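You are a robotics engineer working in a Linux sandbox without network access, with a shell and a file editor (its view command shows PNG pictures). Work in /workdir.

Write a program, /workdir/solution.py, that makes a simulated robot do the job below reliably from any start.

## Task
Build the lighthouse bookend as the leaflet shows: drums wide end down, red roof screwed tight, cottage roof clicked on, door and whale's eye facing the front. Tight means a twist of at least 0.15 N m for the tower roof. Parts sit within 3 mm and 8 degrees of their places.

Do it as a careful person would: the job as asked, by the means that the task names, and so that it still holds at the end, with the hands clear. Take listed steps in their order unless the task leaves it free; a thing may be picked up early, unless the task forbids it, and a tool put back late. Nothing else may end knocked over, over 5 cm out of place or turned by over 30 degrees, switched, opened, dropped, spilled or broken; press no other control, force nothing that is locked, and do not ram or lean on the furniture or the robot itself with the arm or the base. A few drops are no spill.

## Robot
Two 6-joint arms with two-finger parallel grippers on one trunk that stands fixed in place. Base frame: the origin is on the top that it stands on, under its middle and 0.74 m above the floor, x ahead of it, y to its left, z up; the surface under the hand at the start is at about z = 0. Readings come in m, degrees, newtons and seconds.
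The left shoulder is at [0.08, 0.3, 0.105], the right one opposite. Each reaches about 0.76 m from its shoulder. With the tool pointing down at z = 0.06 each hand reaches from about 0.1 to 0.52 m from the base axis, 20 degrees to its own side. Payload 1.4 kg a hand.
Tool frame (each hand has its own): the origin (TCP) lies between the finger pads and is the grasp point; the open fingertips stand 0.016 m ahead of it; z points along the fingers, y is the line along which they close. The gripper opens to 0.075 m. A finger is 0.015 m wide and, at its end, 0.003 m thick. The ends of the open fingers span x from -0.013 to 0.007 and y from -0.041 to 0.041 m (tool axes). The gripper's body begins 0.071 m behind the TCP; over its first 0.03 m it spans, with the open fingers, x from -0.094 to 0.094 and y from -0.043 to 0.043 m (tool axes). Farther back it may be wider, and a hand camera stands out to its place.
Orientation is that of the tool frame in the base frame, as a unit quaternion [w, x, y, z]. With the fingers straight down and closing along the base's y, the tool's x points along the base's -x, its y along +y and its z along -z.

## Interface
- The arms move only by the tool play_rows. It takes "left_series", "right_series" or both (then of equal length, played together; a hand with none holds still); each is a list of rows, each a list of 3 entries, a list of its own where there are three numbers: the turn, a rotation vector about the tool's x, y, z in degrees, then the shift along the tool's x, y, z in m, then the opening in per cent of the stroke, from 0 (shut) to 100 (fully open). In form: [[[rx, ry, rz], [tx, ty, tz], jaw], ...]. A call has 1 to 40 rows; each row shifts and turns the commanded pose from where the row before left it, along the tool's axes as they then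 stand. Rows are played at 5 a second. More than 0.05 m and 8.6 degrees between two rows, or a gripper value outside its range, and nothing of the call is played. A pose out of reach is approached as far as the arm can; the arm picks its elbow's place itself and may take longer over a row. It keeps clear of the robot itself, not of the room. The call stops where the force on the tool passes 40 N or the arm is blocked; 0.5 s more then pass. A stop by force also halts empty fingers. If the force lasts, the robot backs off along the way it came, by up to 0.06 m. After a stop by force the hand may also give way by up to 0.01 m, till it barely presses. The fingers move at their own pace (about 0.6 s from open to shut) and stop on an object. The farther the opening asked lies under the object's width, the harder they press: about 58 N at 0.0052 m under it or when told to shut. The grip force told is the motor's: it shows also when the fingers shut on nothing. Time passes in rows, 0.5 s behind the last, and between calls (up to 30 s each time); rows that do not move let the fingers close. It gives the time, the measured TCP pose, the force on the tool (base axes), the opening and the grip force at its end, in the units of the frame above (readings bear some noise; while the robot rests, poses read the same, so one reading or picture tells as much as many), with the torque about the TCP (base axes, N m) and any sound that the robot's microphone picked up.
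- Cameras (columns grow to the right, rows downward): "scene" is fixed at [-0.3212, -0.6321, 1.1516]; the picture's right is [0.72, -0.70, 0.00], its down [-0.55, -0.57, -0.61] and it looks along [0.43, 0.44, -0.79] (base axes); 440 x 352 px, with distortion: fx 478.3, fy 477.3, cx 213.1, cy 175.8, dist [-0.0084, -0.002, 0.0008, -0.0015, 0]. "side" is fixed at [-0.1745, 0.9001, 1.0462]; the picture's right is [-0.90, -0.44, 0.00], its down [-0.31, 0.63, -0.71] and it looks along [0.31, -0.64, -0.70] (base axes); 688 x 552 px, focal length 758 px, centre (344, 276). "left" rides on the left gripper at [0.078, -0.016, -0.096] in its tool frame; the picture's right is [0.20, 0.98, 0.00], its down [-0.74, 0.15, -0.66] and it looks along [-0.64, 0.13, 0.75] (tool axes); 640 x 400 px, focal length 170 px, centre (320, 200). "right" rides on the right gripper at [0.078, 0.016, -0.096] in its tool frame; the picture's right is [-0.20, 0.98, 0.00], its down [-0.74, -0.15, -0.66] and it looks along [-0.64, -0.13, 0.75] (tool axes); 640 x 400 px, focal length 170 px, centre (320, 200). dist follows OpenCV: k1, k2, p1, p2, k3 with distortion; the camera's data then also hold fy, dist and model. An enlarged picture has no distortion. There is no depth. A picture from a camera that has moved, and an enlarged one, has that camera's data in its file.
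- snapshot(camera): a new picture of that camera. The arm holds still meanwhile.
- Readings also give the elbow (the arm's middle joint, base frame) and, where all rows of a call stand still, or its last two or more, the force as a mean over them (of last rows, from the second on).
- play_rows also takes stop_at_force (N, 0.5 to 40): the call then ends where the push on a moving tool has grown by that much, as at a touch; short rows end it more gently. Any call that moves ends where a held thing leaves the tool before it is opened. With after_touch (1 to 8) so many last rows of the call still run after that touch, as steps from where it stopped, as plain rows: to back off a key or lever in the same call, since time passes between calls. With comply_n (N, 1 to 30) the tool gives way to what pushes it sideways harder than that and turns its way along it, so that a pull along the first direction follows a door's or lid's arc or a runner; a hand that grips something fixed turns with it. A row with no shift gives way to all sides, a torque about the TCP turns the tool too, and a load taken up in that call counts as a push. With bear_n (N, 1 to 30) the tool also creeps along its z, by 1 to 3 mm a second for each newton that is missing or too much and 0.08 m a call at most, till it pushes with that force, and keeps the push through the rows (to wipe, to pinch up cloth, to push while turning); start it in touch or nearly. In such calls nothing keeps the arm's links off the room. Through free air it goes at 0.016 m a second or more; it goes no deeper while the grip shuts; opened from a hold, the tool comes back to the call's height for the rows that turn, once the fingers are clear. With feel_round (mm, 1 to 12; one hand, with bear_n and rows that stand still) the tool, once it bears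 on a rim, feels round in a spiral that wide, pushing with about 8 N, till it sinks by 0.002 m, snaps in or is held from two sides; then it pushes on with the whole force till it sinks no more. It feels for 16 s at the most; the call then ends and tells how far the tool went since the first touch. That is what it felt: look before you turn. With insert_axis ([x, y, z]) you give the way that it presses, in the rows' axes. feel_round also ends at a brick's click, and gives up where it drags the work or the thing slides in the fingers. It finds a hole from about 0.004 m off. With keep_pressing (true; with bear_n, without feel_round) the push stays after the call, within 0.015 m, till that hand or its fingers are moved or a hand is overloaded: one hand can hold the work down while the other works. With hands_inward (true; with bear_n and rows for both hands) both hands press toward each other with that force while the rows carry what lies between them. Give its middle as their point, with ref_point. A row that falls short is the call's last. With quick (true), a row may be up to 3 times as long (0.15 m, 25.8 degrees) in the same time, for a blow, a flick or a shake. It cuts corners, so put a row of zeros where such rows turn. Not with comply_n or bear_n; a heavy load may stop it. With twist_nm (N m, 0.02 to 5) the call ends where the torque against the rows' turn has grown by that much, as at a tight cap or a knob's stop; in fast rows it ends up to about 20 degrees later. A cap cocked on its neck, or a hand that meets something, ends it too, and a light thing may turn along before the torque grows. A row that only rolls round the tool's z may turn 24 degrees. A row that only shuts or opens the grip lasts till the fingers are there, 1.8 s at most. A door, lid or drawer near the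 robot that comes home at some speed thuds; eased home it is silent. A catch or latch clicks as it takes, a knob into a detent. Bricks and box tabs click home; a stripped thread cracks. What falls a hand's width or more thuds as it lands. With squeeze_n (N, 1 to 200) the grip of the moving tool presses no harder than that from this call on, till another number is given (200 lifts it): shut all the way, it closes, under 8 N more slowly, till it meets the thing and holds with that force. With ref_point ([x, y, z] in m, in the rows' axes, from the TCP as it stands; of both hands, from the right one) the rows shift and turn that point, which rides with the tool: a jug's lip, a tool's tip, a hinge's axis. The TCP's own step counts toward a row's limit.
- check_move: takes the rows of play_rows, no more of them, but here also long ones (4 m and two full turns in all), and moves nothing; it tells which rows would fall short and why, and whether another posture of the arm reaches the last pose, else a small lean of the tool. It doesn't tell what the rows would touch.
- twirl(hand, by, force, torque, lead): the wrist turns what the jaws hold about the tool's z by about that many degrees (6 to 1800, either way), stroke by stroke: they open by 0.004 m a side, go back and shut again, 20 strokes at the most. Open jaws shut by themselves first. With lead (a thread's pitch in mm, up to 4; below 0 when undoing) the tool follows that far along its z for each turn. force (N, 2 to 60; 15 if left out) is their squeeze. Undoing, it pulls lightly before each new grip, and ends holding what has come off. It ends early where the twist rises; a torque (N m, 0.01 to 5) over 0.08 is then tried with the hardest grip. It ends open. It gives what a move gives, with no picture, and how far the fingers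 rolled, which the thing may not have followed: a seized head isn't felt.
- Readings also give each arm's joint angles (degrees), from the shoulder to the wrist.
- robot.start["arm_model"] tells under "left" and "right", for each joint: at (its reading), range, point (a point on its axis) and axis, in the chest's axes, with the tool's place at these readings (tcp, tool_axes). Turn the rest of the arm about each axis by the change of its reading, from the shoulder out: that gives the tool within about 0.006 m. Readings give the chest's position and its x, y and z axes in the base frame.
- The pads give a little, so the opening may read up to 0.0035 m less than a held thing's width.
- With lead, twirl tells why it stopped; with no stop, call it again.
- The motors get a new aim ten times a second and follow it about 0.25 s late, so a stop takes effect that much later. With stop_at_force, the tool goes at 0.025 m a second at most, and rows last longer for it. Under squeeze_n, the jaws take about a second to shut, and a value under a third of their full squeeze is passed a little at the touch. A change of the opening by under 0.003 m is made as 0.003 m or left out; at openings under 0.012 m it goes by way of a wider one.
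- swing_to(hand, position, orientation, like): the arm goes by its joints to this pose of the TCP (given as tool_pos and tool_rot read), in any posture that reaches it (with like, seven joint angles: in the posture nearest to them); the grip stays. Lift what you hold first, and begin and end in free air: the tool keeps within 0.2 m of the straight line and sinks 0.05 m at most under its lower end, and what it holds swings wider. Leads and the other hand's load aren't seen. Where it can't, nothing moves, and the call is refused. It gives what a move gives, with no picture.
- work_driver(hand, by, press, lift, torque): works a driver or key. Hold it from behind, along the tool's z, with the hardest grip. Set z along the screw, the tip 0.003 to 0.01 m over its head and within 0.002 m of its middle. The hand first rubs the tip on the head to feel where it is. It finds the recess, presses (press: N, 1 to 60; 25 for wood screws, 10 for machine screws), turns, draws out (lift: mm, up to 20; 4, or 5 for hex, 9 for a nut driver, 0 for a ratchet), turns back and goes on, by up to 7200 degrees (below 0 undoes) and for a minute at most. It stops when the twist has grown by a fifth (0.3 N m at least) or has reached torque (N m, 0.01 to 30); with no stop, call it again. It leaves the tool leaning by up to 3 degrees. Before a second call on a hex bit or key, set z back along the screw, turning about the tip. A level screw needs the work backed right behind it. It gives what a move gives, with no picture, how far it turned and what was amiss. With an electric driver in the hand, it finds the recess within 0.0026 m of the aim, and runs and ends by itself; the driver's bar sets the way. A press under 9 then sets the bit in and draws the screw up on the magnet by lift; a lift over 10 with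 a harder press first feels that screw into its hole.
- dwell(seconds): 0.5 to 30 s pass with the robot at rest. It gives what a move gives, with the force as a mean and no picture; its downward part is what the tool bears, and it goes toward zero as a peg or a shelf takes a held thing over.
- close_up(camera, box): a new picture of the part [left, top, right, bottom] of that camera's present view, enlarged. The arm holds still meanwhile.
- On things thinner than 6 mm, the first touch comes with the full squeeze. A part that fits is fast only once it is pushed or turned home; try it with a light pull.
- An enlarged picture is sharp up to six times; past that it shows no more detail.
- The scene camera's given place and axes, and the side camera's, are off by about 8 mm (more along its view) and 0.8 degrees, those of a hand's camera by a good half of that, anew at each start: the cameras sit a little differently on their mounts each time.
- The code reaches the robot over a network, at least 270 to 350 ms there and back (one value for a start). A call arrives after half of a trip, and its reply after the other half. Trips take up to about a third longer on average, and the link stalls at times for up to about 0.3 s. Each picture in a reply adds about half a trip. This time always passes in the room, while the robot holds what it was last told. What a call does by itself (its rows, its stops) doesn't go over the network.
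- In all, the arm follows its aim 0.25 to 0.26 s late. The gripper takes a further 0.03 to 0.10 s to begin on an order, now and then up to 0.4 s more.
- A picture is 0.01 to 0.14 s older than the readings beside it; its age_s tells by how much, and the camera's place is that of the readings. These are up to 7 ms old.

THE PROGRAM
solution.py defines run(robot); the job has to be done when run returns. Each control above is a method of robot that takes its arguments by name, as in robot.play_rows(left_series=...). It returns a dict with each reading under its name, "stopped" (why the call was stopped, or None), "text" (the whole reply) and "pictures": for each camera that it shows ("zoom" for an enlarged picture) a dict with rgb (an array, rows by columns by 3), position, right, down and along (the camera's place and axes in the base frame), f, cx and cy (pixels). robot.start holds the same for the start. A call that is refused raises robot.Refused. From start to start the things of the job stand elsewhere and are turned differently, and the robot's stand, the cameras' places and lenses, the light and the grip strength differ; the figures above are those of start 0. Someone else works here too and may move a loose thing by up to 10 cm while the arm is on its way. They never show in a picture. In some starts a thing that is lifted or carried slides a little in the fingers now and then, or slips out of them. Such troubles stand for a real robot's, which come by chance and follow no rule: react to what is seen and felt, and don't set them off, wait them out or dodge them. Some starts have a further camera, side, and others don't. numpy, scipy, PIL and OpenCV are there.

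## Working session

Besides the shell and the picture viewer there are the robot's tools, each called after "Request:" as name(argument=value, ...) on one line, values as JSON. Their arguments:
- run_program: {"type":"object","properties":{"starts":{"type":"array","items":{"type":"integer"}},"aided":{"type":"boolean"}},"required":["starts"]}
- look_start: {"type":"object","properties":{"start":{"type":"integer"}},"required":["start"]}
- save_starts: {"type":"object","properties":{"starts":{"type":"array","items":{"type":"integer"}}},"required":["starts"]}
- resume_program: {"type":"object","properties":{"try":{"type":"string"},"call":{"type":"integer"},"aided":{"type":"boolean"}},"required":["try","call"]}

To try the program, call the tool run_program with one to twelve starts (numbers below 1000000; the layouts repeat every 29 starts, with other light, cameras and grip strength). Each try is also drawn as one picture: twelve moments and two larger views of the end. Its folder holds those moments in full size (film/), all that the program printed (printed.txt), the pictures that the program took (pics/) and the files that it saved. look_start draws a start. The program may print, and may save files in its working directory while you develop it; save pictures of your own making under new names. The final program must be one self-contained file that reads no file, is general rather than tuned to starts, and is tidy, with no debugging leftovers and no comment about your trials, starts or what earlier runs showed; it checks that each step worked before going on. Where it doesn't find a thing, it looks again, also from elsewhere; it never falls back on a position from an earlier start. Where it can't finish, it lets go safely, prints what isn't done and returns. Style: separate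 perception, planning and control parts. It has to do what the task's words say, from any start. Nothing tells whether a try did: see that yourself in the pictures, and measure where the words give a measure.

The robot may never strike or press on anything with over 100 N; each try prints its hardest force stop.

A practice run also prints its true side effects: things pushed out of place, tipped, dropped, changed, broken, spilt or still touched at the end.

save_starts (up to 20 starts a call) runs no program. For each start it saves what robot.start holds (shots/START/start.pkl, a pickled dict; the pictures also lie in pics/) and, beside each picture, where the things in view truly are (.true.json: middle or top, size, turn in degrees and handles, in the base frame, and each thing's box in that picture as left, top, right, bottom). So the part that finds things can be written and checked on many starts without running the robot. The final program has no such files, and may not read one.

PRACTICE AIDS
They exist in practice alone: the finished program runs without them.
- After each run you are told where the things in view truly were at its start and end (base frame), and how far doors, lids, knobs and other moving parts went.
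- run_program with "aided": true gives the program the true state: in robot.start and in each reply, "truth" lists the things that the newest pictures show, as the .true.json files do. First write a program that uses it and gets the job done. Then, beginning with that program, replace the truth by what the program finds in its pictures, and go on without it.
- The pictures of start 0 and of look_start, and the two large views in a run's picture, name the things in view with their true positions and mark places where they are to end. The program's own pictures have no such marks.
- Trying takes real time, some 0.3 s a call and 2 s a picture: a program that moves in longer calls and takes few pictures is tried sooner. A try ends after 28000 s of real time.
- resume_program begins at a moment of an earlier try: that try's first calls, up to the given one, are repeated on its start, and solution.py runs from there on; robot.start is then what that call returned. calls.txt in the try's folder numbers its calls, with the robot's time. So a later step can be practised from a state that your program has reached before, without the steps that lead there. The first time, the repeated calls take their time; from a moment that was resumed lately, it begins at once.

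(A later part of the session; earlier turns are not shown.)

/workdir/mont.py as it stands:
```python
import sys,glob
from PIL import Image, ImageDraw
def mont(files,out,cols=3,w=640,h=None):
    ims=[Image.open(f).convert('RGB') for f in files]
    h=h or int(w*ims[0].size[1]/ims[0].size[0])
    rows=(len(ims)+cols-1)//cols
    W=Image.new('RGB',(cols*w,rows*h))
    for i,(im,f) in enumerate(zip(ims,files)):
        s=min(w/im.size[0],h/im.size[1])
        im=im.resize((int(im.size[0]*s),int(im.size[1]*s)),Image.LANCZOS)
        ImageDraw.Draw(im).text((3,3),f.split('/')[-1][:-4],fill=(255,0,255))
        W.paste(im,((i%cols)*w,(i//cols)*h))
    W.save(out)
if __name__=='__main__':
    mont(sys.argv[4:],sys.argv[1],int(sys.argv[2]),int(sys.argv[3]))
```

View /workdir/tmp/a.png

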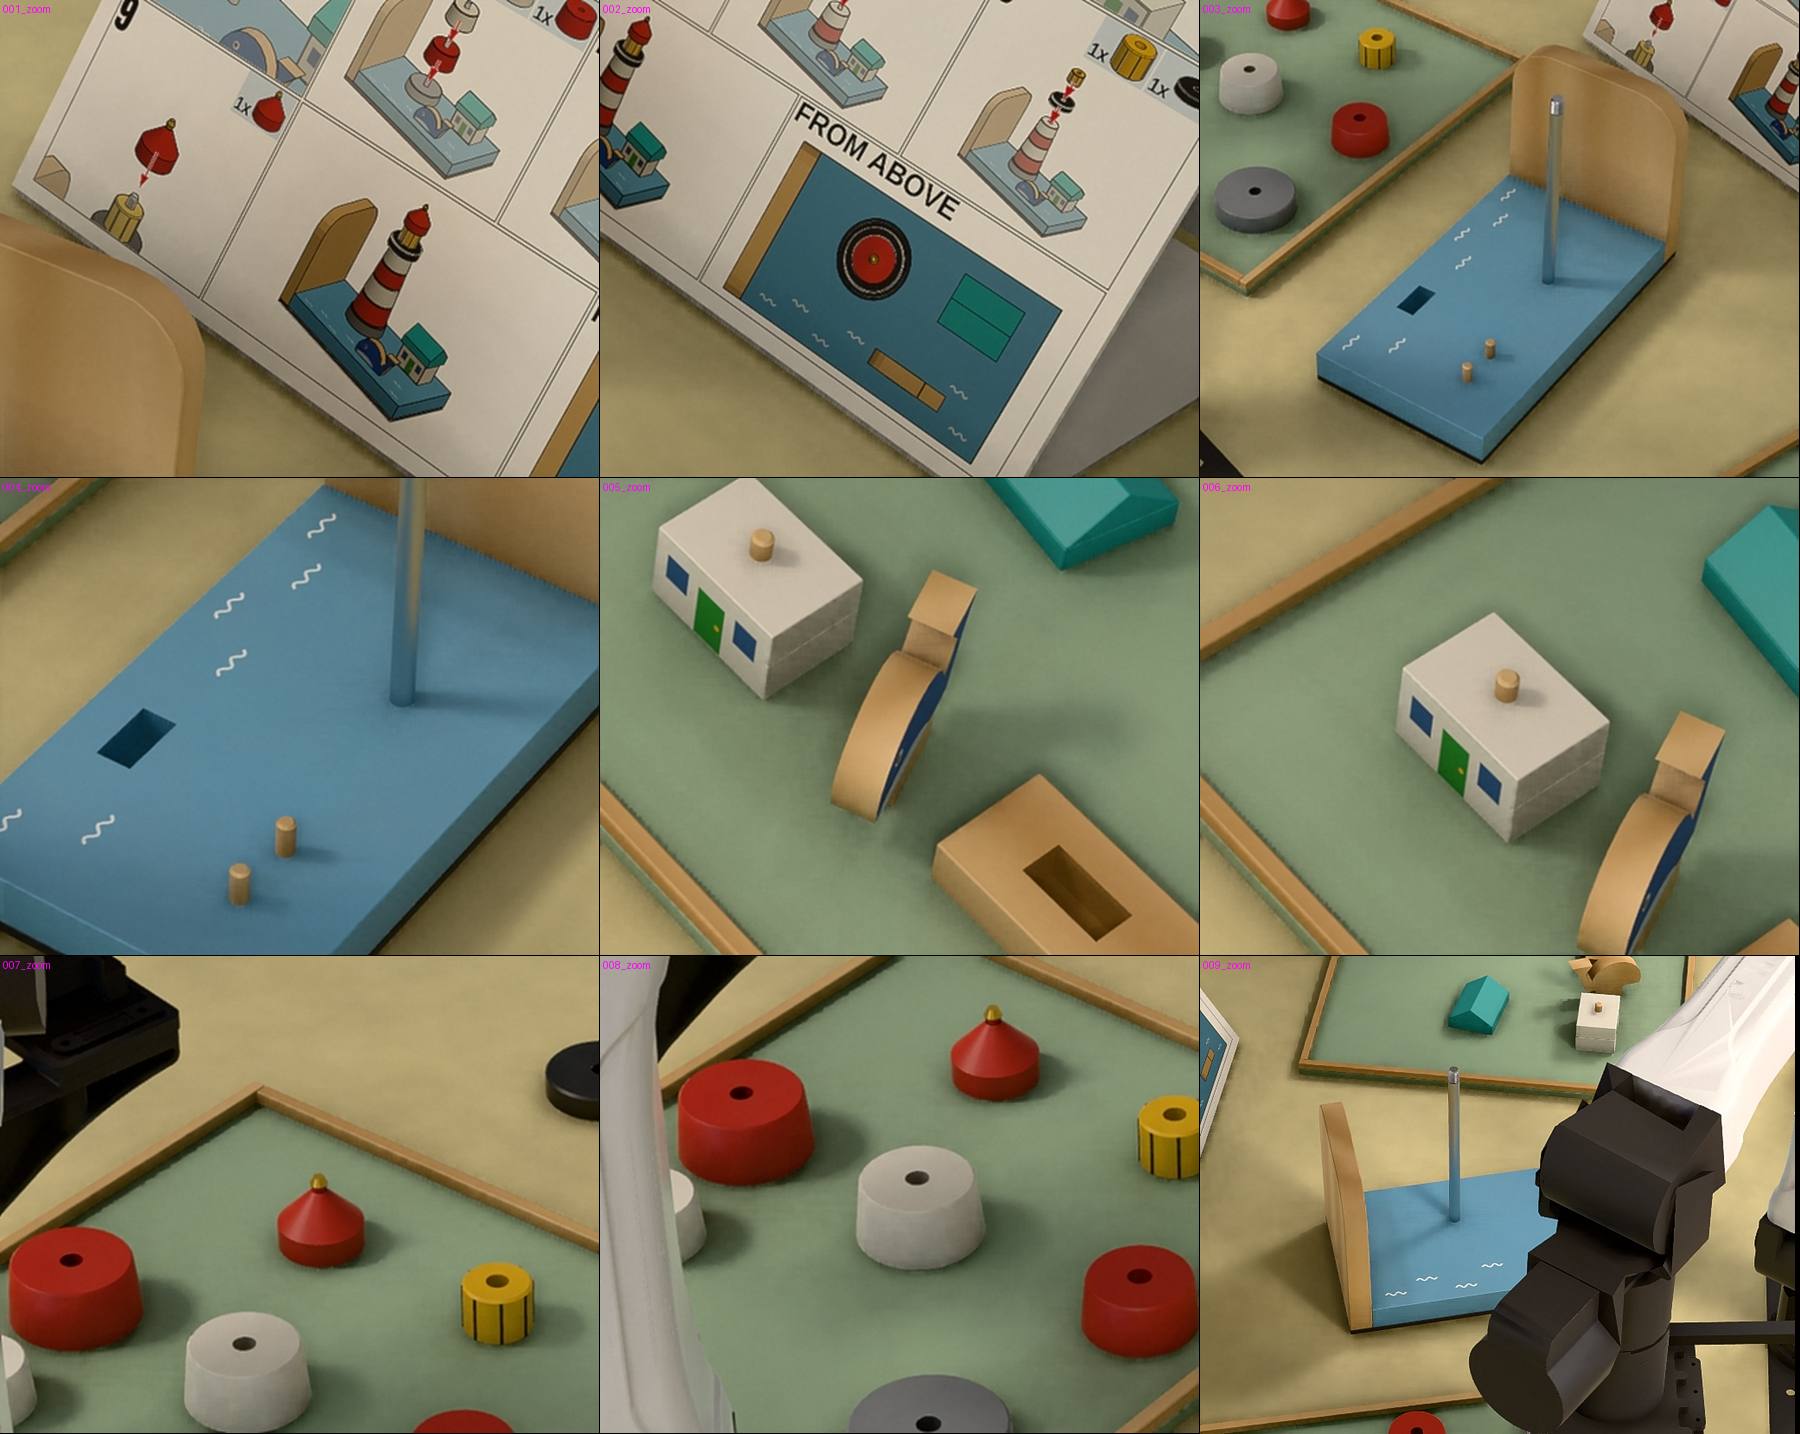

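View /workdir/tmp/b.png

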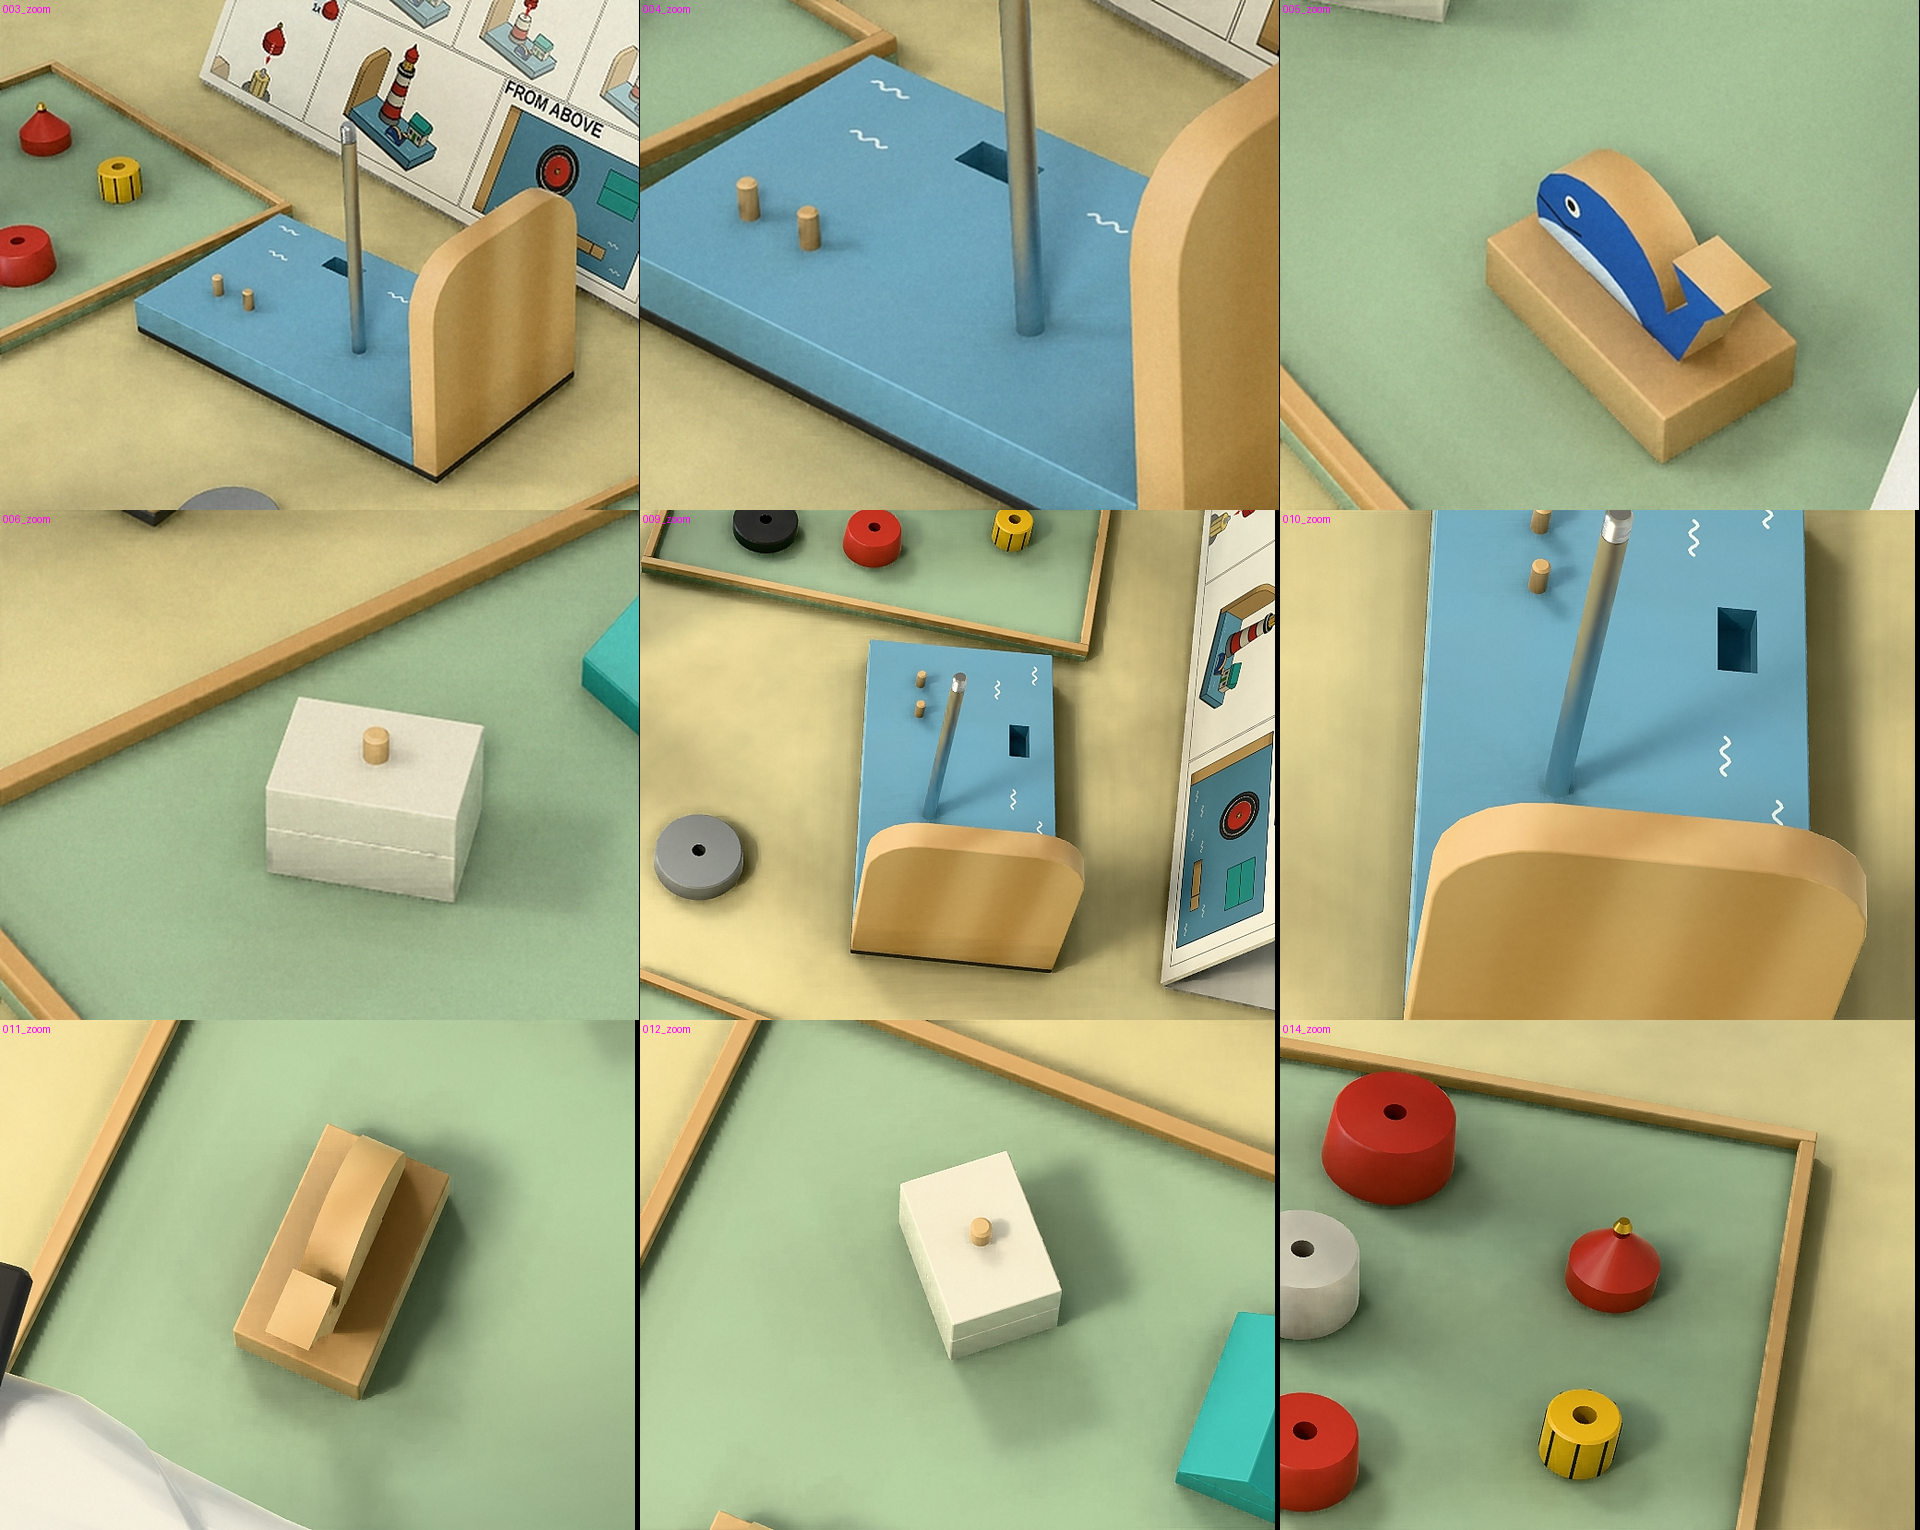

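```bash
cd /workdir; mkdir -p src
python3 - <<'EOF'
import pickle,numpy as np
from scipy.spatial.transform import Rotation as Ro
np.set_printoptions(precision=4,suppress=True)
for s in (0,3,27):
  S=pickle.load(open(f'shots/{s}/start.pkl','rb'))
  for h in ('left','right'):
    m=S['arm_model'][h]
    P=np.array(m['point'])+[0,0,0.105];A=np.array(m['axis']);tcp=np.array(m['tcp'])+[0,0,0.105];R=np.array(m['tool_axes']).T
    # bring to q=[0,0,0,90,0,90,0]
    tgt=np.array([0,0,0,90,0,90,0.]); dq=np.radians(tgt-m['at'])
    for j in range(7):
        if j==2: continue
        r=Ro.from_rotvec(A[j]/np.linalg.norm(A[j])*dq[j]).as_matrix()
        for k in range(j+1,7):
            P[k]=P[j]+r@(P[k]-P[j]);A[k]=r@A[k]
        tcp=P[j]+r@(tcp-P[j]);R=r@R
    print(s,h,m['at']);print(np.hstack([P,A]));print(tcp,R.T.ravel())
EOF
grep -A16 "start 27" /tmp/all.txt
```

```text
0 left [0.38, 25.21, 0.0, 75.72, 79.94, 89.72, 0.39]
[[ 0.06    0.3     0.0641  0.      0.     -1.    ]
 [ 0.08    0.2999  0.105  -0.      1.      0.    ]
 [ 0.08    0.2999  0.105   0.      0.      0.    ]
 [ 0.08    0.3     0.3691 -0.      1.     -0.    ]
 [ 0.325   0.2999  0.429  -0.      1.     -0.    ]
 [ 0.3989  0.3     0.4685 -0.0001 -0.      1.    ]
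 [ 0.4342  0.3     0.429  -1.     -0.     -0.0001]]
[0.5653 0.3001 0.385 ] [ 0.0001  0.     -1.     -0.      1.     -0.      1.      0.      0.0001]
0 right [0.42, 25.88, 0.0, 73.78, 82.06, 89.74, 0.38]
[[ 0.06   -0.3     0.0641  0.      0.      1.    ]
 [ 0.08   -0.2999  0.105   0.      1.      0.    ]
 [ 0.08   -0.2999  0.105   0.      0.      0.    ]
 [ 0.0799 -0.3     0.3691  0.      1.      0.    ]
 [ 0.325  -0.3     0.429   0.      1.     -0.    ]
 [ 0.3989 -0.3     0.4686  0.     -0.     -1.    ]
 [ 0.4342 -0.3     0.429   1.     -0.     -0.0001]]
[ 0.5653 -0.3     0.385 ] [-0.0001  0.0001 -1.0001  0.0001  1.      0.      1.     -0.     -0.0001]
3 left [-61.99, 21.66, 0.0, 84.99, 73.36, 90.22, -61.92]
[[ 0.06    0.3     0.0641  0.      0.     -1.    ]
 [ 0.08    0.3     0.105   0.0001  1.      0.    ]
 [ 0.08    0.3     0.105   0.      0.      0.    ]
 [ 0.08    0.3     0.3691  0.0001  1.     -0.    ]
 [ 0.325   0.3     0.4291  0.0001  1.     -0.    ]
 [ 0.399   0.3     0.4685  0.     -0.      1.    ]
 [ 0.4343  0.2999  0.4291 -1.      0.0002  0.    ]]
[0.5653 0.2999 0.385 ] [-0.      0.     -1.      0.0002  1.      0.      1.     -0.0002 -0.    ]
3 right [0.43, 25.78, 0.0, 73.86, 82.11, 89.7, 0.23]
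[[ 0.06   -0.3     0.0641  0.      0.      1.    ]
 [ 0.08   -0.3     0.105   0.0001  1.      0.    ]
 [ 0.08   -0.3     0.105   0.      0.      0.    ]
 [ 0.08   -0.3     0.369   0.0001  1.      0.    ]
 [ 0.325  -0.3     0.4289  0.0001  1.      0.    ]
 [ 0.399  -0.3001  0.4684 -0.0001 -0.     -1.    ]
 [ 0.4343 -0.3001  0.429   1.     -0.0002 -0.0001]]
[ 0.5653 -0.3001  0.385 ] [-0.0001 -0.     -1.      0.0002  1.     -0.0001  1.     -0.0002 -0.0001]
27 left [-78.11, 16.34, 0.0, 84.72, 78.47, 90.43, -77.87]
[[ 0.06    0.3     0.0641  0.      0.     -1.    ]
 [ 0.08    0.3     0.105   0.0001  1.      0.    ]
 [ 0.08    0.3     0.105   0.      0.      0.    ]
 [ 0.08    0.2999  0.3691  0.0001  1.     -0.    ]
 [ 0.325   0.2999  0.429   0.0001  1.     -0.    ]
 [ 0.3989  0.3     0.4685  0.0001 -0.      1.    ]
 [ 0.4343  0.3     0.4289 -1.      0.0001  0.0001]]
[0.5653 0.3    0.385 ] [-0.     -0.0001 -1.      0.0002  1.     -0.0001  1.     -0.0001 -0.0001]
27 right [0.42, 25.29, 0.0, 73.78, 82.0, 89.7, 0.37]
[[ 0.06   -0.3     0.0641  0.      0.      1.    ]
 [ 0.08   -0.2999  0.105  -0.0001  1.      0.    ]
 [ 0.08   -0.2999  0.105   0.      0.      0.    ]
 [ 0.08   -0.3     0.369  -0.0001  1.     -0.    ]
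 [ 0.3249 -0.2999  0.4291 -0.0001  1.     -0.    ]
 [ 0.3989 -0.3     0.4687  0.0001 -0.     -1.    ]
 [ 0.4342 -0.3     0.4291  1.     -0.      0.0001]]
[ 0.5652 -0.3     0.3852] [ 0.0001  0.     -1.     -0.0001  1.      0.      1.     -0.      0.0001]
== start 27 14
   bookend base                 [0.253, 0.293, 0.083] [0.224, 0.12, 0.166] -179.0 0 [0.0, 0.166] 
   cottage roof                 [0.274, 0.045, 0.017] [0.05, 0.038, 0.022] -90.0 0 [0.006, 0.028] 
   gallery disc                 [0.148, 0.711, 0.006] [0.046, 0.044, 0.011] -87.0 0 [0.0, 0.011] 
   island tray                  [0.244, -0.015, 0.01] [0.27, 0.31, 0.02] -90.0 0 [0.0, 0.02] 
   lantern drum                 [0.404, 0.468, 0.016] [0.026, 0.025, 0.02] -90.0 0 [0.006, 0.026] 
   large red drum               [0.314, 0.596, 0.018] [0.05, 0.048, 0.024] -90.0 0 [0.006, 0.03] 
   large white drum             [0.313, 0.493, 0.018] [0.046, 0.043, 0.024] 37.0 0 [0.006, 0.03] 
   rock disc                    [0.207, 0.524, 0.013] [0.056, 0.053, 0.014] -105.0 0 [0.006, 0.02] 
   small red drum               [0.314, 0.426, 0.016] [0.041, 0.039, 0.02] -90.0 0 [0.006, 0.026] 
   small white drum             [0.224, 0.596, 0.016] [0.038, 0.036, 0.02] -90.0 0 [0.006, 0.026] 
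   tower roof                   [0.404, 0.554, 0.022] [0.033, 0.031, 0.031] -90.0 0 [0.006, 0.037] 
   tower tray                   [0.314, 0.511, 0.006] [0.27, 0.31, 0.012] -90.0 0 [0.0, 0.012] 
   toy cottage                  [0.164, 0.045, 0.023] [0.044, 0.032, 0.033] -90.0 0 [0.006, 0.039] 
   toy whale                    [0.152, -0.028, 0.026] [0.061, 0.012, 0.038] 162.0 4 [0.004, 0.047] 
== start 28 15
   bookend base                 [0.283, 0.175, 0.083] [0.224, 0.12, 0.166] 12.0 0 [0.0, 0.166] 
```

```bash
cd /workdir; cat > src/kin.py <<'EOF'
import numpy as np
from scipy.spatial.transform import Rotation

UP = np.array([0.0, 0.0, 1.0])

def unit(v):
    v = np.asarray(v, float)
    return v / np.linalg.norm(v, axis=-1, keepdims=True)

def rot(vec):
    return Rotation.from_rotvec(vec).as_matrix()

def rotvec(R):
    return Rotation.from_matrix(R).as_rotvec()

def rot_z(a):
    c, s = np.cos(a), np.sin(a)
    return np.array([[c, -s, 0], [s, c, 0], [0, 0, 1.0]])

def rot_y(a):
    c, s = np.cos(a), np.sin(a)
    return np.array([[c, 0, s], [0, 1.0, 0], [-s, 0, c]])

def rot_x(a):
    c, s = np.cos(a), np.sin(a)
    return np.array([[1.0, 0, 0], [0, c, -s], [0, s, c]])

def pose(R=None, p=(0, 0, 0)):
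    T = np.eye(4)
    if R is not None:
        T[:3, :3] = R
    T[:3, 3] = p
    return T

def inv(T):
    return pose(T[:3, :3].T, -T[:3, :3].T @ T[:3, 3])

def apply(T, X):
    return np.asarray(X) @ T[:3, :3].T + T[:3, 3]

def from_quat(q):
    return Rotation.from_quat([q[1], q[2], q[3], q[0]]).as_matrix()

def to_quat(R):
    x, y, z, w = Rotation.from_matrix(R).as_quat()
    return [float(w), float(x), float(y), float(z)]

def tool_rot(heading, lean):
    """Fingers down, leaning by `lean` towards `heading`, the camera on the far side from it."""
    return rot_z(heading) @ rot_y(np.pi - lean)

# canonical joints: yaw (ccw), shoulder, elbow, pitch, wrist yaw, roll  (rad)
L1, L2, L3, L4, OFF = 0.264, np.hypot(0.245, 0.06), 0.074, 0.1663, 0.044
A2 = np.arctan2(0.06, 0.245)
ROOT = {'left': np.array([0.06, 0.3, 0.105]), 'right': np.array([0.06, -0.3, 0.105])}
TOOL0 = rot_y(np.pi / 2)

def to_canon(hand, j):
    s = -1 if hand == 'left' else 1
    return np.radians([s * j[0], j[1], j[3] - 90, j[4], -s * (j[5] - 90), s * j[6]])

def from_canon(hand, q):
    s = -1 if hand == 'left' else 1
    d = np.degrees(q)
    return [s * d[0], d[1], 0.0, d[2] + 90, d[3], 90 - s * d[4], s * d[5]]

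LO = np.radians([-148, -88, -88, -88, -88, -118])
HI = np.radians([148, 118, 85, 88, 88, 118])

def chain(hand, q):
    R = rot_z(q[0]); p1 = ROOT[hand] + R @ [0.02, 0, 0]
    R = R @ rot_y(q[1]); p2 = p1 + R @ [0, 0, L1]
    R = R @ rot_y(q[2]); p3 = p2 + R @ [0.245, 0, 0.06]
    R = R @ rot_y(q[3]); p4 = p3 + R @ [L3, 0, 0]
    R = R @ rot_z(q[4]) @ rot_x(q[5])
    return [p1, p2, p3, p4], pose(R @ TOOL0, p4 + R @ [L4, 0, -OFF])

def fk(hand, q):
    return chain(hand, q)[1]

def ik(hand, T):
    R = T[:3, :3] @ TOOL0.T
    w = T[:3, 3] - R @ [L4, 0, -OFF] - ROOT[hand]
    q0 = np.arctan2(w[1], w[0])
    M = rot_z(-q0) @ R
    q4 = np.arcsin(np.clip(M[1, 0], -1, 1))
    pitch = np.arctan2(-M[2, 0], M[0, 0])
    q5 = np.arctan2(-M[1, 2], M[1, 1])
    r = np.hypot(w[0], w[1]) - 0.02 - L3 * np.cos(pitch)
    z = w[2] + L3 * np.sin(pitch)
    c = (r * r + z * z - L1 * L1 - L2 * L2) / (2 * L1 * L2)
    if abs(c) > 1:
        return None
    bend = np.arccos(c)
    q1 = np.arctan2(r, z) - np.arctan2(L2 * np.sin(bend), L1 + L2 * np.cos(bend))
    q2 = bend - (np.pi / 2 - A2)
    return np.array([q0, q1, q2, pitch - q1 - q2, q4, q5])

def margin(q):
    return -1.0 if q is None else float(np.min(np.minimum(q - LO, HI - q)))
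EOF
python3 - <<'EOF'
import sys; sys.path.insert(0,'src')
from kin import *
import pickle
np.set_printoptions(precision=4,suppress=True,linewidth=200)
for s in (0,3,27):
  S=pickle.load(open(f'shots/{s}/start.pkl','rb'))
  for h in ('left','right'):
    q=to_canon(h,S[h+'_joint angles']);T=fk(h,q);Tr=pose(from_quat(S[h+'_tool_rot']),S[h+'_tool_pos'])
    print(T[:3,3]-Tr[:3,3],np.degrees(rotvec(T[:3,:3].T@Tr[:3,:3])),np.degrees(ik(h,Tr)-q))
# min lean for radial heading
for z in (0.02,0.06,0.10,0.14,0.16,0.18,0.20,0.25,0.3):
    row=[]
    for r in np.arange(0.1,0.66,0.05):
        ok=[l for l in range(-30,90) if margin(ik('left',pose(tool_rot(0,np.radians(l)),[0.06+r,0.3,z])))>np.radians(4)]
        row.append(ok[0] if ok else None)
    print(z,row)
print(np.arange(0.1,0.66,0.05))
EOF
```

```text
[ 0.0004 -0.0001  0.0001] [0.0493 0.1146 0.0021] [ 0.0406  0.0251  0.0094  0.08   -0.0495  0.0433]
[-0.0002  0.0001 -0.0001] [ 0.0583 -0.0833 -0.004 ] [ 0.0079 -0.0278 -0.0108 -0.0443 -0.0586  0.0042]
[-0.     -0.0002 -0.0003] [-0.1088  0.0056 -0.015 ] [-0.0134 -0.0455  0.0027 -0.0505  0.0561 -0.028 ]
[-0.0002 -0.0004 -0.0001] [-0.0527  0.0318 -0.0346] [ 0.046   0.0941 -0.1646  0.1018  0.0543  0.0112]
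[ 0.0003 -0.0002  0.0004] [ 0.1138  0.0568 -0.0269] [ 0.0318  0.1423 -0.0908  0.0715  0.0314  0.004 ]
[-0.0001 -0.0003 -0.0002] [-0.0503  0.0441 -0.1178] [ 0.0332  0.0733 -0.1508  0.1211  0.0512 -0.0849]
0.02 [-30, -30, -30, -30, -25, -17, -10, -1, 8, 20, 31, 43]
0.06 [-30, -30, -30, -25, -18, -12, -5, 3, 12, 23, 34, 45]
0.1 [-20, -22, -19, -15, -10, -5, 1, 8, 16, 27, 38, 49]
0.14 [6, -4, -6, -5, -2, 2, 7, 13, 21, 32, 42, 52]
0.16 [16, 4, 0, 0, 2, 6, 10, 16, 24, 34, 44, 55]
0.18 [24, 11, 6, 5, 7, 9, 14, 19, 27, 37, 46, 57]
0.2 [31, 18, 12, 10, 11, 13, 17, 23, 30, 39, 49, 59]
0.25 [43, 32, 25, 22, 22, 23, 26, 31, 38, 47, 56, 66]
0.3 [None, 43, 36, 33, 32, 33, 35, 40, 47, 55, 64, 73]
[0.1  0.15 0.2  0.25 0.3  0.35 0.4  0.45 0.5  0.55 0.6  0.65]
```

```bash
cd /workdir; cat > solution.py <<'EOF'
import sys; sys.path.insert(0,'/workdir/src')
from kin import *
import pickle
np.set_printoptions(precision=4,suppress=True,linewidth=200)
def proj(p,X):
    d=np.array(X)-p['position']; z=d@p['along']
    return np.array([p['cx']+p['f']*(d@p['right'])/z, p['cy']+p['f']*(d@p['down'])/z])
def rd(r,h): return pose(from_quat(r[h+'_tool_rot']),r[h+'_tool_pos'])
def run(robot):
    P=robot.start['pictures']; h='right'; p=P['side']; log=[]
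    r=robot.play_rows(right_series=[[[0,3,0],[0,0,-0.015],100]]*8)
    print(r['text']); print(r.keys())
    rng=np.random.default_rng(0)
    for name,ax in (('+y',[0,1,0]),('-y',[0,-1,0]),('+x',[1,0,0]),('-x',[-1,0,0]),('+z',[0,0,1])):
        best=None
        for i in range(3000):
            X=np.array([rng.uniform(0.25,0.42),rng.uniform(-0.3,0.0),rng.uniform(0.3,0.42)])
            v=unit(p['position']-X)
            R0=Rotation.align_vectors([v],[ax])[0].as_matrix()
            R=rot(v*rng.uniform(0,2*np.pi))@R0
            T=pose(R,X+R@[0,0,0.08]); q=ik(h,T)
            if T[2,3]<0.27 or T[0,3]>0.5: continue
            m=margin(q)
            if best is None or m>best[0]: best=(m,T,q)
        m,T,q=best
        print(name,np.degrees(m),T[:3,3])
        if m<0.03: continue
        try:
            r=robot.swing_to(hand=h,position=T[:3,3].tolist(),orientation=to_quat(T[:3,:3]),like=from_canon(h,q))
        except robot.Refused as e:
            print(e); continue
        print(r['text'])
        print('joint err',np.degrees(to_canon(h,r[h+'_joint angles'])-q))
        u,v=proj(p,apply(T,[0,0,-0.08])); H,W=p['rgb'].shape[:2]; k=2.0
        z=robot.close_up(camera='side',box=[int(u-W/k/2),int(v-H/k/2),int(u+W/k/2),int(v+H/k/2)])
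        log.append((name,rd(r,h),z['pictures']['zoom']))
    pickle.dump(log,open('grip.pkl','wb'))
EOF
```

```text
(no output)
```

Request:
run_program(starts=[10])

```text
start 10: the program crashed; ended at 6 s after 5 calls; force stops 0; side effects: none; picture: runs/005_start10/film.png
truly, at the start (base frame, m): bookend base middle [0.242, 0.249, 0.083], turned 91.0 degrees; rock disc middle [0.382, 0.205, 0.007], turned -9.0 degrees; large red drum middle [0.245, 0.648, 0.018], turned -89.0 degrees; large white drum middle [0.246, 0.563, 0.018], turned -89.0 degrees; small red drum middle [0.248, 0.478, 0.016], turned -89.0 degrees; small white drum middle [0.155, 0.646, 0.016], turned -89.0 degrees; gallery disc middle [0.13, 0.587, 0.012], turned 17.0 degrees; lantern drum middle [0.335, 0.541, 0.016], turned -176.0 degrees; toy cottage middle [0.189, 0.008, 0.023], turned -83.0 degrees; toy whale middle [0.21, -0.126, 0.027], turned -84.0 degrees; tower roof middle [0.335, 0.608, 0.022], turned -89.0 degrees; cottage roof middle [0.306, 0.003, 0.017], turned -84.0 degrees; lighthouse bookend leaflet middle [0.631, 0.259, 0.133], turned -90.0 degrees; island tray middle [0.283, -0.06, 0.01], turned -84.0 degrees; tower tray middle [0.246, 0.563, 0.006], turned -89.0 degrees
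truly, at the end (base frame, m): bookend base middle [0.242, 0.249, 0.083], turned 91.0 degrees; rock disc middle [0.382, 0.205, 0.007], turned -9.0 degrees; large red drum middle [0.245, 0.648, 0.018], turned -89.0 degrees; large white drum middle [0.246, 0.563, 0.018], turned -89.0 degrees; small red drum middle [0.248, 0.478, 0.016], turned -89.0 degrees; small white drum middle [0.155, 0.646, 0.016], turned -89.0 degrees; gallery disc middle [0.13, 0.587, 0.012], turned 17.0 degrees; lantern drum middle [0.335, 0.541, 0.016], turned -176.0 degrees; toy cottage middle [0.189, 0.008, 0.023], turned -83.0 degrees; toy whale middle [0.21, -0.126, 0.027], turned -84.0 degrees; tower roof middle [0.335, 0.608, 0.022], turned -89.0 degrees; cottage roof middle [0.306, 0.003, 0.017], turned -84.0 degrees; lighthouse bookend leaflet middle [0.631, 0.259, 0.133], turned -90.0 degrees; tower tray middle [0.246, 0.563, 0.006], turned -89.0 degrees; island tray middle [0.283, -0.06, 0.01], turned -84.0 degrees
 [0.207, -0.299, 0.3369]
right hand out of reach, approached as far as the arm can: row 2 (row 2: joint 4 at its end (1 is at the shoulder); short by 0.013 m and 3.0 degrees)
right joints allow a turn about the tool's z of: [120.0, -120.0]
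chest position: [-0.0001, 0.0001, 0.1051]
chest axes: [[1.0, 0.0, 0.0], [0.0, 1.0, 0.0], [0.0, 0.0, 1.0]]
dict_keys(['stopped', 'text', 't', 'left_tool_pos', 'left_tool_rot', 'left_ft_force', 'left_torque', 'left_gripper_width', 'left_gripper_force', 'left_joint angles', 'left_elbow', 'right_tool_pos', 'right_tool_rot', 'right_ft_force', 'right_torque', 'right_gripper_width', 'right_gripper_force', 'right_joint angles', 'right_elbow', 'right hand out of reach, approached as far as the arm can', "right joints allow a turn about the tool's z of", 'chest position', 'chest axes', 'pictures'])
+y 24.744287531968705 [ 0.348  -0.2935  0.4197]
it found no way there; nothing moved
-y 27.219329587314668 [ 0.3423 -0.2906  0.4458]
it found no way there; nothing moved
+x -16.02430504492719 [0.3684 0.0458 0.4335]
-x 38.549998310931954 [ 0.3472 -0.2366  0.4681]
t: 4.9
left_tool_pos: [0.3985, 0.2962, 0.1204]
left_tool_rot: [-0.005, 0.001, 1.0, -0.003]
left_ft_force: [-0.2, -0.5, 0.0]
left_torque: [-0.01, 0.03, 0.03]
left_gripper_width: 0.075
left_gripper_force: 0.0
left_joint angles: [0.4, 25.4, 0.0, 74.5, 80.6, 89.7, 0.4]
left_elbow: [0.193, 0.2988, 0.343]
right_tool_pos: [0.349, -0.2363, 0.4682]
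right_tool_rot: [0.895, 0.106, 0.413, 0.128]
right_ft_force: [1.3, 0.0, 3.0]
right_torque: [-0.02, 0.05, 0.01]
right_gripper_width: 0.075
right_gripper_force: 0.0
right_joint angles: [25.4, -41.2, 0.0, 136.2, -49.0, 113.9, 1.1]
right_elbow: [-0.079, -0.366, 0.3041]
chest position: [-0.0001, 0.0001, 0.1051]
chest axes: [[1.0, -0.0001, 0.0], [0.0001, 1.0, 0.0], [0.0, 0.0, 1.0]]
joint err [-0.241   0.4321 -0.25    0.1373  0.2165 -0.1427]
Traceback (most recent call last):
  File "solution.py", line 35, in run
    z=robot.close_up(camera='side',box=[int(u-W/k/2),int(v-H/k/2),int(u+W/k/2),int(v+H/k/2)])
Refused: 851 is not a number from 0 to 688
```

```bash
cd /workdir; ls runs/*10
```

```text
calls.txt
film
film.png
pics
printed.txt
solution.py
```

```bash
cd /workdir; cat > solution.py <<'EOF'
import sys; sys.path.insert(0,'/workdir/src')
from kin import *
import pickle
np.set_printoptions(precision=4,suppress=True,linewidth=200)
def proj(p,X):
    d=np.array(X)-p['position']; z=d@p['along']
    return np.array([p['cx']+p['f']*(d@p['right'])/z, p['cy']+p['f']*(d@p['down'])/z])
def rd(r,h): return pose(from_quat(r[h+'_tool_rot']),r[h+'_tool_pos'])
def run(robot):
    P=robot.start['pictures']; h='right'; log=[]
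    r=robot.play_rows(right_series=[[[0,-4,0],[0,0,-0.015],100]]*8)
    print(r['text']); print(r['pictures'].keys())
    rng=np.random.default_rng(0)
    for cam in ('side','scene'):
      p=P[cam]; H,W=p['rgb'].shape[:2]
      for name,ax in (('+y',[0,1,0]),('-y',[0,-1,0]),('+x',[1,0,0]),('-x',[-1,0,0]),('+z',[0,0,1])):
        c=[]
        for i in range(3000):
            X=np.array([rng.uniform(0.25,0.42),rng.uniform(-0.35,-0.05),rng.uniform(0.22,0.36)])
            u,v=proj(p,X)
            if not (0.2*W<u<0.8*W and 0.2*H<v<0.8*H): continue
            v=unit(p['position']-X)
            R0=Rotation.align_vectors([v],[ax])[0].as_matrix()
            R=rot(v*rng.uniform(0,2*np.pi))@R0
            T=pose(R,X+R@[0,0,0.08]); q=ik(h,T)
            if T[2,3]<0.2 or T[0,3]>0.5: continue
            m=margin(q)
            if m>0.05: c.append((m,T,q))
        c.sort(key=lambda a:-a[0])
        for m,T,q in c[::max(1,len(c)//5)]:
            try:
                r=robot.swing_to(hand=h,position=T[:3,3].tolist(),orientation=to_quat(T[:3,:3]),like=from_canon(h,q))
            except robot.Refused as e:
                print(cam,name,T[:3,3],e); continue
            print(cam,name,'joint err',np.degrees(to_canon(h,r[h+'_joint angles'])-q))
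            X=apply(T,[0,0,-0.08]); u,v=proj(p,X); s=0.17*p['f']/np.linalg.norm(X-p['position'])
            z=robot.close_up(camera=cam,box=[int(max(0,u-s)),int(max(0,v-s*.8)),int(min(W,u+s)),int(min(H,v+s*.8))])
            log.append((name,rd(r,h),z['pictures']['zoom']))
            break
    pickle.dump(log,open('grip.pkl','wb'))
EOF
```

```text
(no output)
```

Request:
run_program(starts=[6])

```text
start 6: the program ran to its end; ended at 21 s after 20 calls; force stops 0; side effects: none; picture: runs/006_start6/film.png
truly, at the start (base frame, m): bookend base middle [0.361, -0.056, 0.083], turned -178.0 degrees; rock disc middle [0.278, 0.054, 0.007], turned 89.0 degrees; large red drum middle [0.348, 0.307, 0.018], turned -138.0 degrees; large white drum middle [0.357, 0.215, 0.018], turned -99.0 degrees; small red drum middle [0.339, 0.137, 0.016], turned -157.0 degrees; small white drum middle [0.252, 0.313, 0.016], turned -120.0 degrees; gallery disc middle [0.317, 0.451, 0.006], turned 17.0 degrees; lantern drum middle [0.445, 0.187, 0.016], turned -90.0 degrees; toy cottage middle [0.225, -0.298, 0.023], turned -91.0 degrees; toy whale middle [0.231, -0.363, 0.025], turned -127.0 degrees; tower roof middle [0.445, 0.273, 0.022], turned -90.0 degrees; cottage roof middle [0.333, -0.279, 0.017], turned 172.0 degrees; tower tray middle [0.355, 0.23, 0.006], turned -90.0 degrees; island tray middle [0.304, -0.36, 0.01], turned -91.0 degrees; lighthouse bookend leaflet middle [0.624, -0.05, 0.133], turned -90.0 degrees
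truly, at the end (base frame, m): bookend base middle [0.361, -0.056, 0.083], turned -178.0 degrees; rock disc middle [0.278, 0.054, 0.007], turned 89.0 degrees; large red drum middle [0.348, 0.307, 0.018], turned -138.0 degrees; large white drum middle [0.357, 0.215, 0.018], turned -99.0 degrees; small red drum middle [0.339, 0.137, 0.016], turned -157.0 degrees; small white drum middle [0.252, 0.313, 0.016], turned -120.0 degrees; gallery disc middle [0.317, 0.451, 0.006], turned 17.0 degrees; lantern drum middle [0.445, 0.187, 0.016], turned -90.0 degrees; toy cottage middle [0.225, -0.298, 0.023], turned -91.0 degrees; toy whale middle [0.231, -0.363, 0.025], turned -127.0 degrees; tower roof middle [0.445, 0.273, 0.022], turned -90.0 degrees; cottage roof middle [0.333, -0.279, 0.017], turned 172.0 degrees; tower tray middle [0.355, 0.23, 0.006], turned -90.0 degrees; lighthouse bookend leaflet middle [0.624, -0.05, 0.133], turned -90.0 degrees
t: 2.3
left_tool_pos: [0.3985, 0.2966, 0.1149]
left_tool_rot: [-0.004, 0.001, 1.0, -0.003]
left_ft_force: [-1.5, -0.7, 0.2]
left_torque: [0.01, 0.0, 0.04]
left_gripper_width: 0.0751
left_gripper_force: 0.1
left_joint angles: [0.4, 25.2, 0.0, 76.1, 79.2, 89.7, 0.3]
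left_elbow: [0.193, 0.299, 0.3438]
right_tool_pos: [0.3704, -0.2972, 0.2416]
right_tool_rot: [0.259, -0.001, 0.966, 0.003]
right_ft_force: [2.3, 0.1, 3.1]
right_torque: [0.02, 0.08, -0.02]
right_gripper_width: 0.0751
right_gripper_force: 0.1
right_joint angles: [0.5, -4.7, 0.0, 84.3, 70.4, 89.9, 0.4]
right_elbow: [0.058, -0.2999, 0.368]
right joints allow a turn about the tool's z of: [120.0, -120.0]
chest position: [-0.0001, -0.0001, 0.1051]
chest axes: [[1.0, 0.0, 0.0], [0.0, 1.0, 0.0], [0.0, 0.0, 1.0]]
dict_keys([])
side +y [ 0.3783 -0.2535  0.3826] it found no way there; nothing moved
side +y [ 0.3215 -0.167   0.3625] it found no way there; nothing moved
side +y [ 0.3141 -0.1835  0.3447] it found no way there; nothing moved
side +y [ 0.4587 -0.1253  0.3972] it found no way there; nothing moved
side +y [ 0.3519 -0.3381  0.3845] it found no way there; nothing moved
side +y [ 0.3506 -0.3436  0.225 ] it found no way there; nothing moved
side -y [ 0.3353 -0.3882  0.3546] it found no way there; nothing moved
side -y joint err [-0.2163 -0.1062 -0.5101  1.088   0.2918  0.94  ]
side +x joint err [ 0.183  -0.0504  0.1049  0.0307  0.6035 -0.1019]
side -x joint err [ 0.26    0.3221 -0.4674  0.161  -0.2542 -0.2878]
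scene +y joint err [-0.0637 -0.3754  0.3561 -0.0229 -0.2063 -0.264 ]
scene +x joint err [ 0.0746 -0.1754 -0.2318 -0.9989 -0.2074 -0.063 ]
scene -x joint err [-0.0214  0.2578  0.4946  0.3614  0.0574  0.2406]
```

```bash
cd /workdir; ls runs/*_start6 runs/*_start6/pics; cat runs/*_start6/printed.txt
```

```text
runs/006_start6:
calls.txt
film
film.png
grip.pkl
pics
printed.txt
solution.py

runs/006_start6/pics:
000_left.json
000_left.png
000_right.json
000_right.png
000_scene.json
000_scene.png
000_side.json
000_side.png
011_zoom.json
011_zoom.png
013_zoom.json
013_zoom.png
016_zoom.json
016_zoom.png
018_zoom.json
018_zoom.png
021_zoom.json
021_zoom.png
023_zoom.json
023_zoom.png
t: 2.3
left_tool_pos: [0.3985, 0.2966, 0.1149]
left_tool_rot: [-0.004, 0.001, 1.0, -0.003]
left_ft_force: [-1.5, -0.7, 0.2]
left_torque: [0.01, 0.0, 0.04]
left_gripper_width: 0.0751
left_gripper_force: 0.1
left_joint angles: [0.4, 25.2, 0.0, 76.1, 79.2, 89.7, 0.3]
left_elbow: [0.193, 0.299, 0.3438]
right_tool_pos: [0.3704, -0.2972, 0.2416]
right_tool_rot: [0.259, -0.001, 0.966, 0.003]
right_ft_force: [2.3, 0.1, 3.1]
right_torque: [0.02, 0.08, -0.02]
right_gripper_width: 0.0751
right_gripper_force: 0.1
right_joint angles: [0.5, -4.7, 0.0, 84.3, 70.4, 89.9, 0.4]
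right_elbow: [0.058, -0.2999, 0.368]
right joints allow a turn about the tool's z of: [120.0, -120.0]
chest position: [-0.0001, -0.0001, 0.1051]
chest axes: [[1.0, 0.0, 0.0], [0.0, 1.0, 0.0], [0.0, 0.0, 1.0]]
dict_keys([])
side +y [ 0.3783 -0.2535  0.3826] it found no way there; nothing moved
side +y [ 0.3215 -0.167   0.3625] it found no way there; nothing moved
side +y [ 0.3141 -0.1835  0.3447] it found no way there; nothing moved
side +y [ 0.4587 -0.1253  0.3972] it found no way there; nothing moved
side +y [ 0.3519 -0.3381  0.3845] it found no way there; nothing moved
side +y [ 0.3506 -0.3436  0.225 ] it found no way there; nothing moved
side -y [ 0.3353 -0.3882  0.3546] it found no way there; nothing moved
side -y joint err [-0.2163 -0.1062 -0.5101  1.088   0.2918  0.94  ]
side +x joint err [ 0.183  -0.0504  0.1049  0.0307  0.6035 -0.1019]
side -x joint err [ 0.26    0.3221 -0.4674  0.161  -0.2542 -0.2878]
scene +y joint err [-0.0637 -0.3754  0.3561 -0.0229 -0.2063 -0.264 ]
scene +x joint err [ 0.0746 -0.1754 -0.2318 -0.9989 -0.2074 -0.063 ]
scene -x joint err [-0.0214  0.2578  0.4946  0.3614  0.0574  0.2406]
```

```bash
cd /workdir; python3 - <<'EOF'
import sys; sys.path.insert(0,'src')
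from kin import *
import pickle,cv2
L=pickle.load(open('runs/006_start6/grip.pkl','rb'))
out=[]
for name,T,p in L:
    s=0.0004
    a=np.arange(-0.13,0.13,s); b=np.arange(-0.26,0.04,s)
    A,B=np.meshgrid(a,b)
    X=np.zeros(A.shape+(3,)); X[...,2]=B
    if 'y' in name: X[...,0]=A
    else: X[...,1]=A; X[...,0]=-0.02
    d=apply(T,X)-p['position']; z=d@p['along']
    im=cv2.remap(p['rgb'],(p['cx']+p['f']*(d@p['right'])/z).astype('f4'),(p['cy']+p['f']*(d@p['down'])/z).astype('f4'),cv2.INTER_CUBIC)
    im=(255*(im/255.)**0.55).astype('u1')
    for g in np.arange(-0.12,0.13,0.02):
        u=int((g+0.13)/s); cv2.line(im,(u,0),(u,749),(255,0,0) if abs(g)<1e-6 else (0,160,255),1); cv2.putText(im,'%d'%round(g*1000),(u+2,740),0,0.4,(255,0,0))
    for g in np.arange(-0.24,0.04,0.02):
        v=int((g+0.26)/s); cv2.line(im,(0,v),(649,v),(255,0,0) if abs(g)<1e-6 else (0,160,255),1); cv2.putText(im,'%d'%round(g*1000),(2,v-2),0,0.4,(255,0,0))
    cv2.putText(im,name,(300,20),0,0.8,(255,0,255),2)
    out.append(im)
cv2.imwrite('tmp/a.png',np.vstack([np.hstack(out[:3]),np.hstack(out[3:6])])[...,::-1])
EOF
```

```text
(no output)
```

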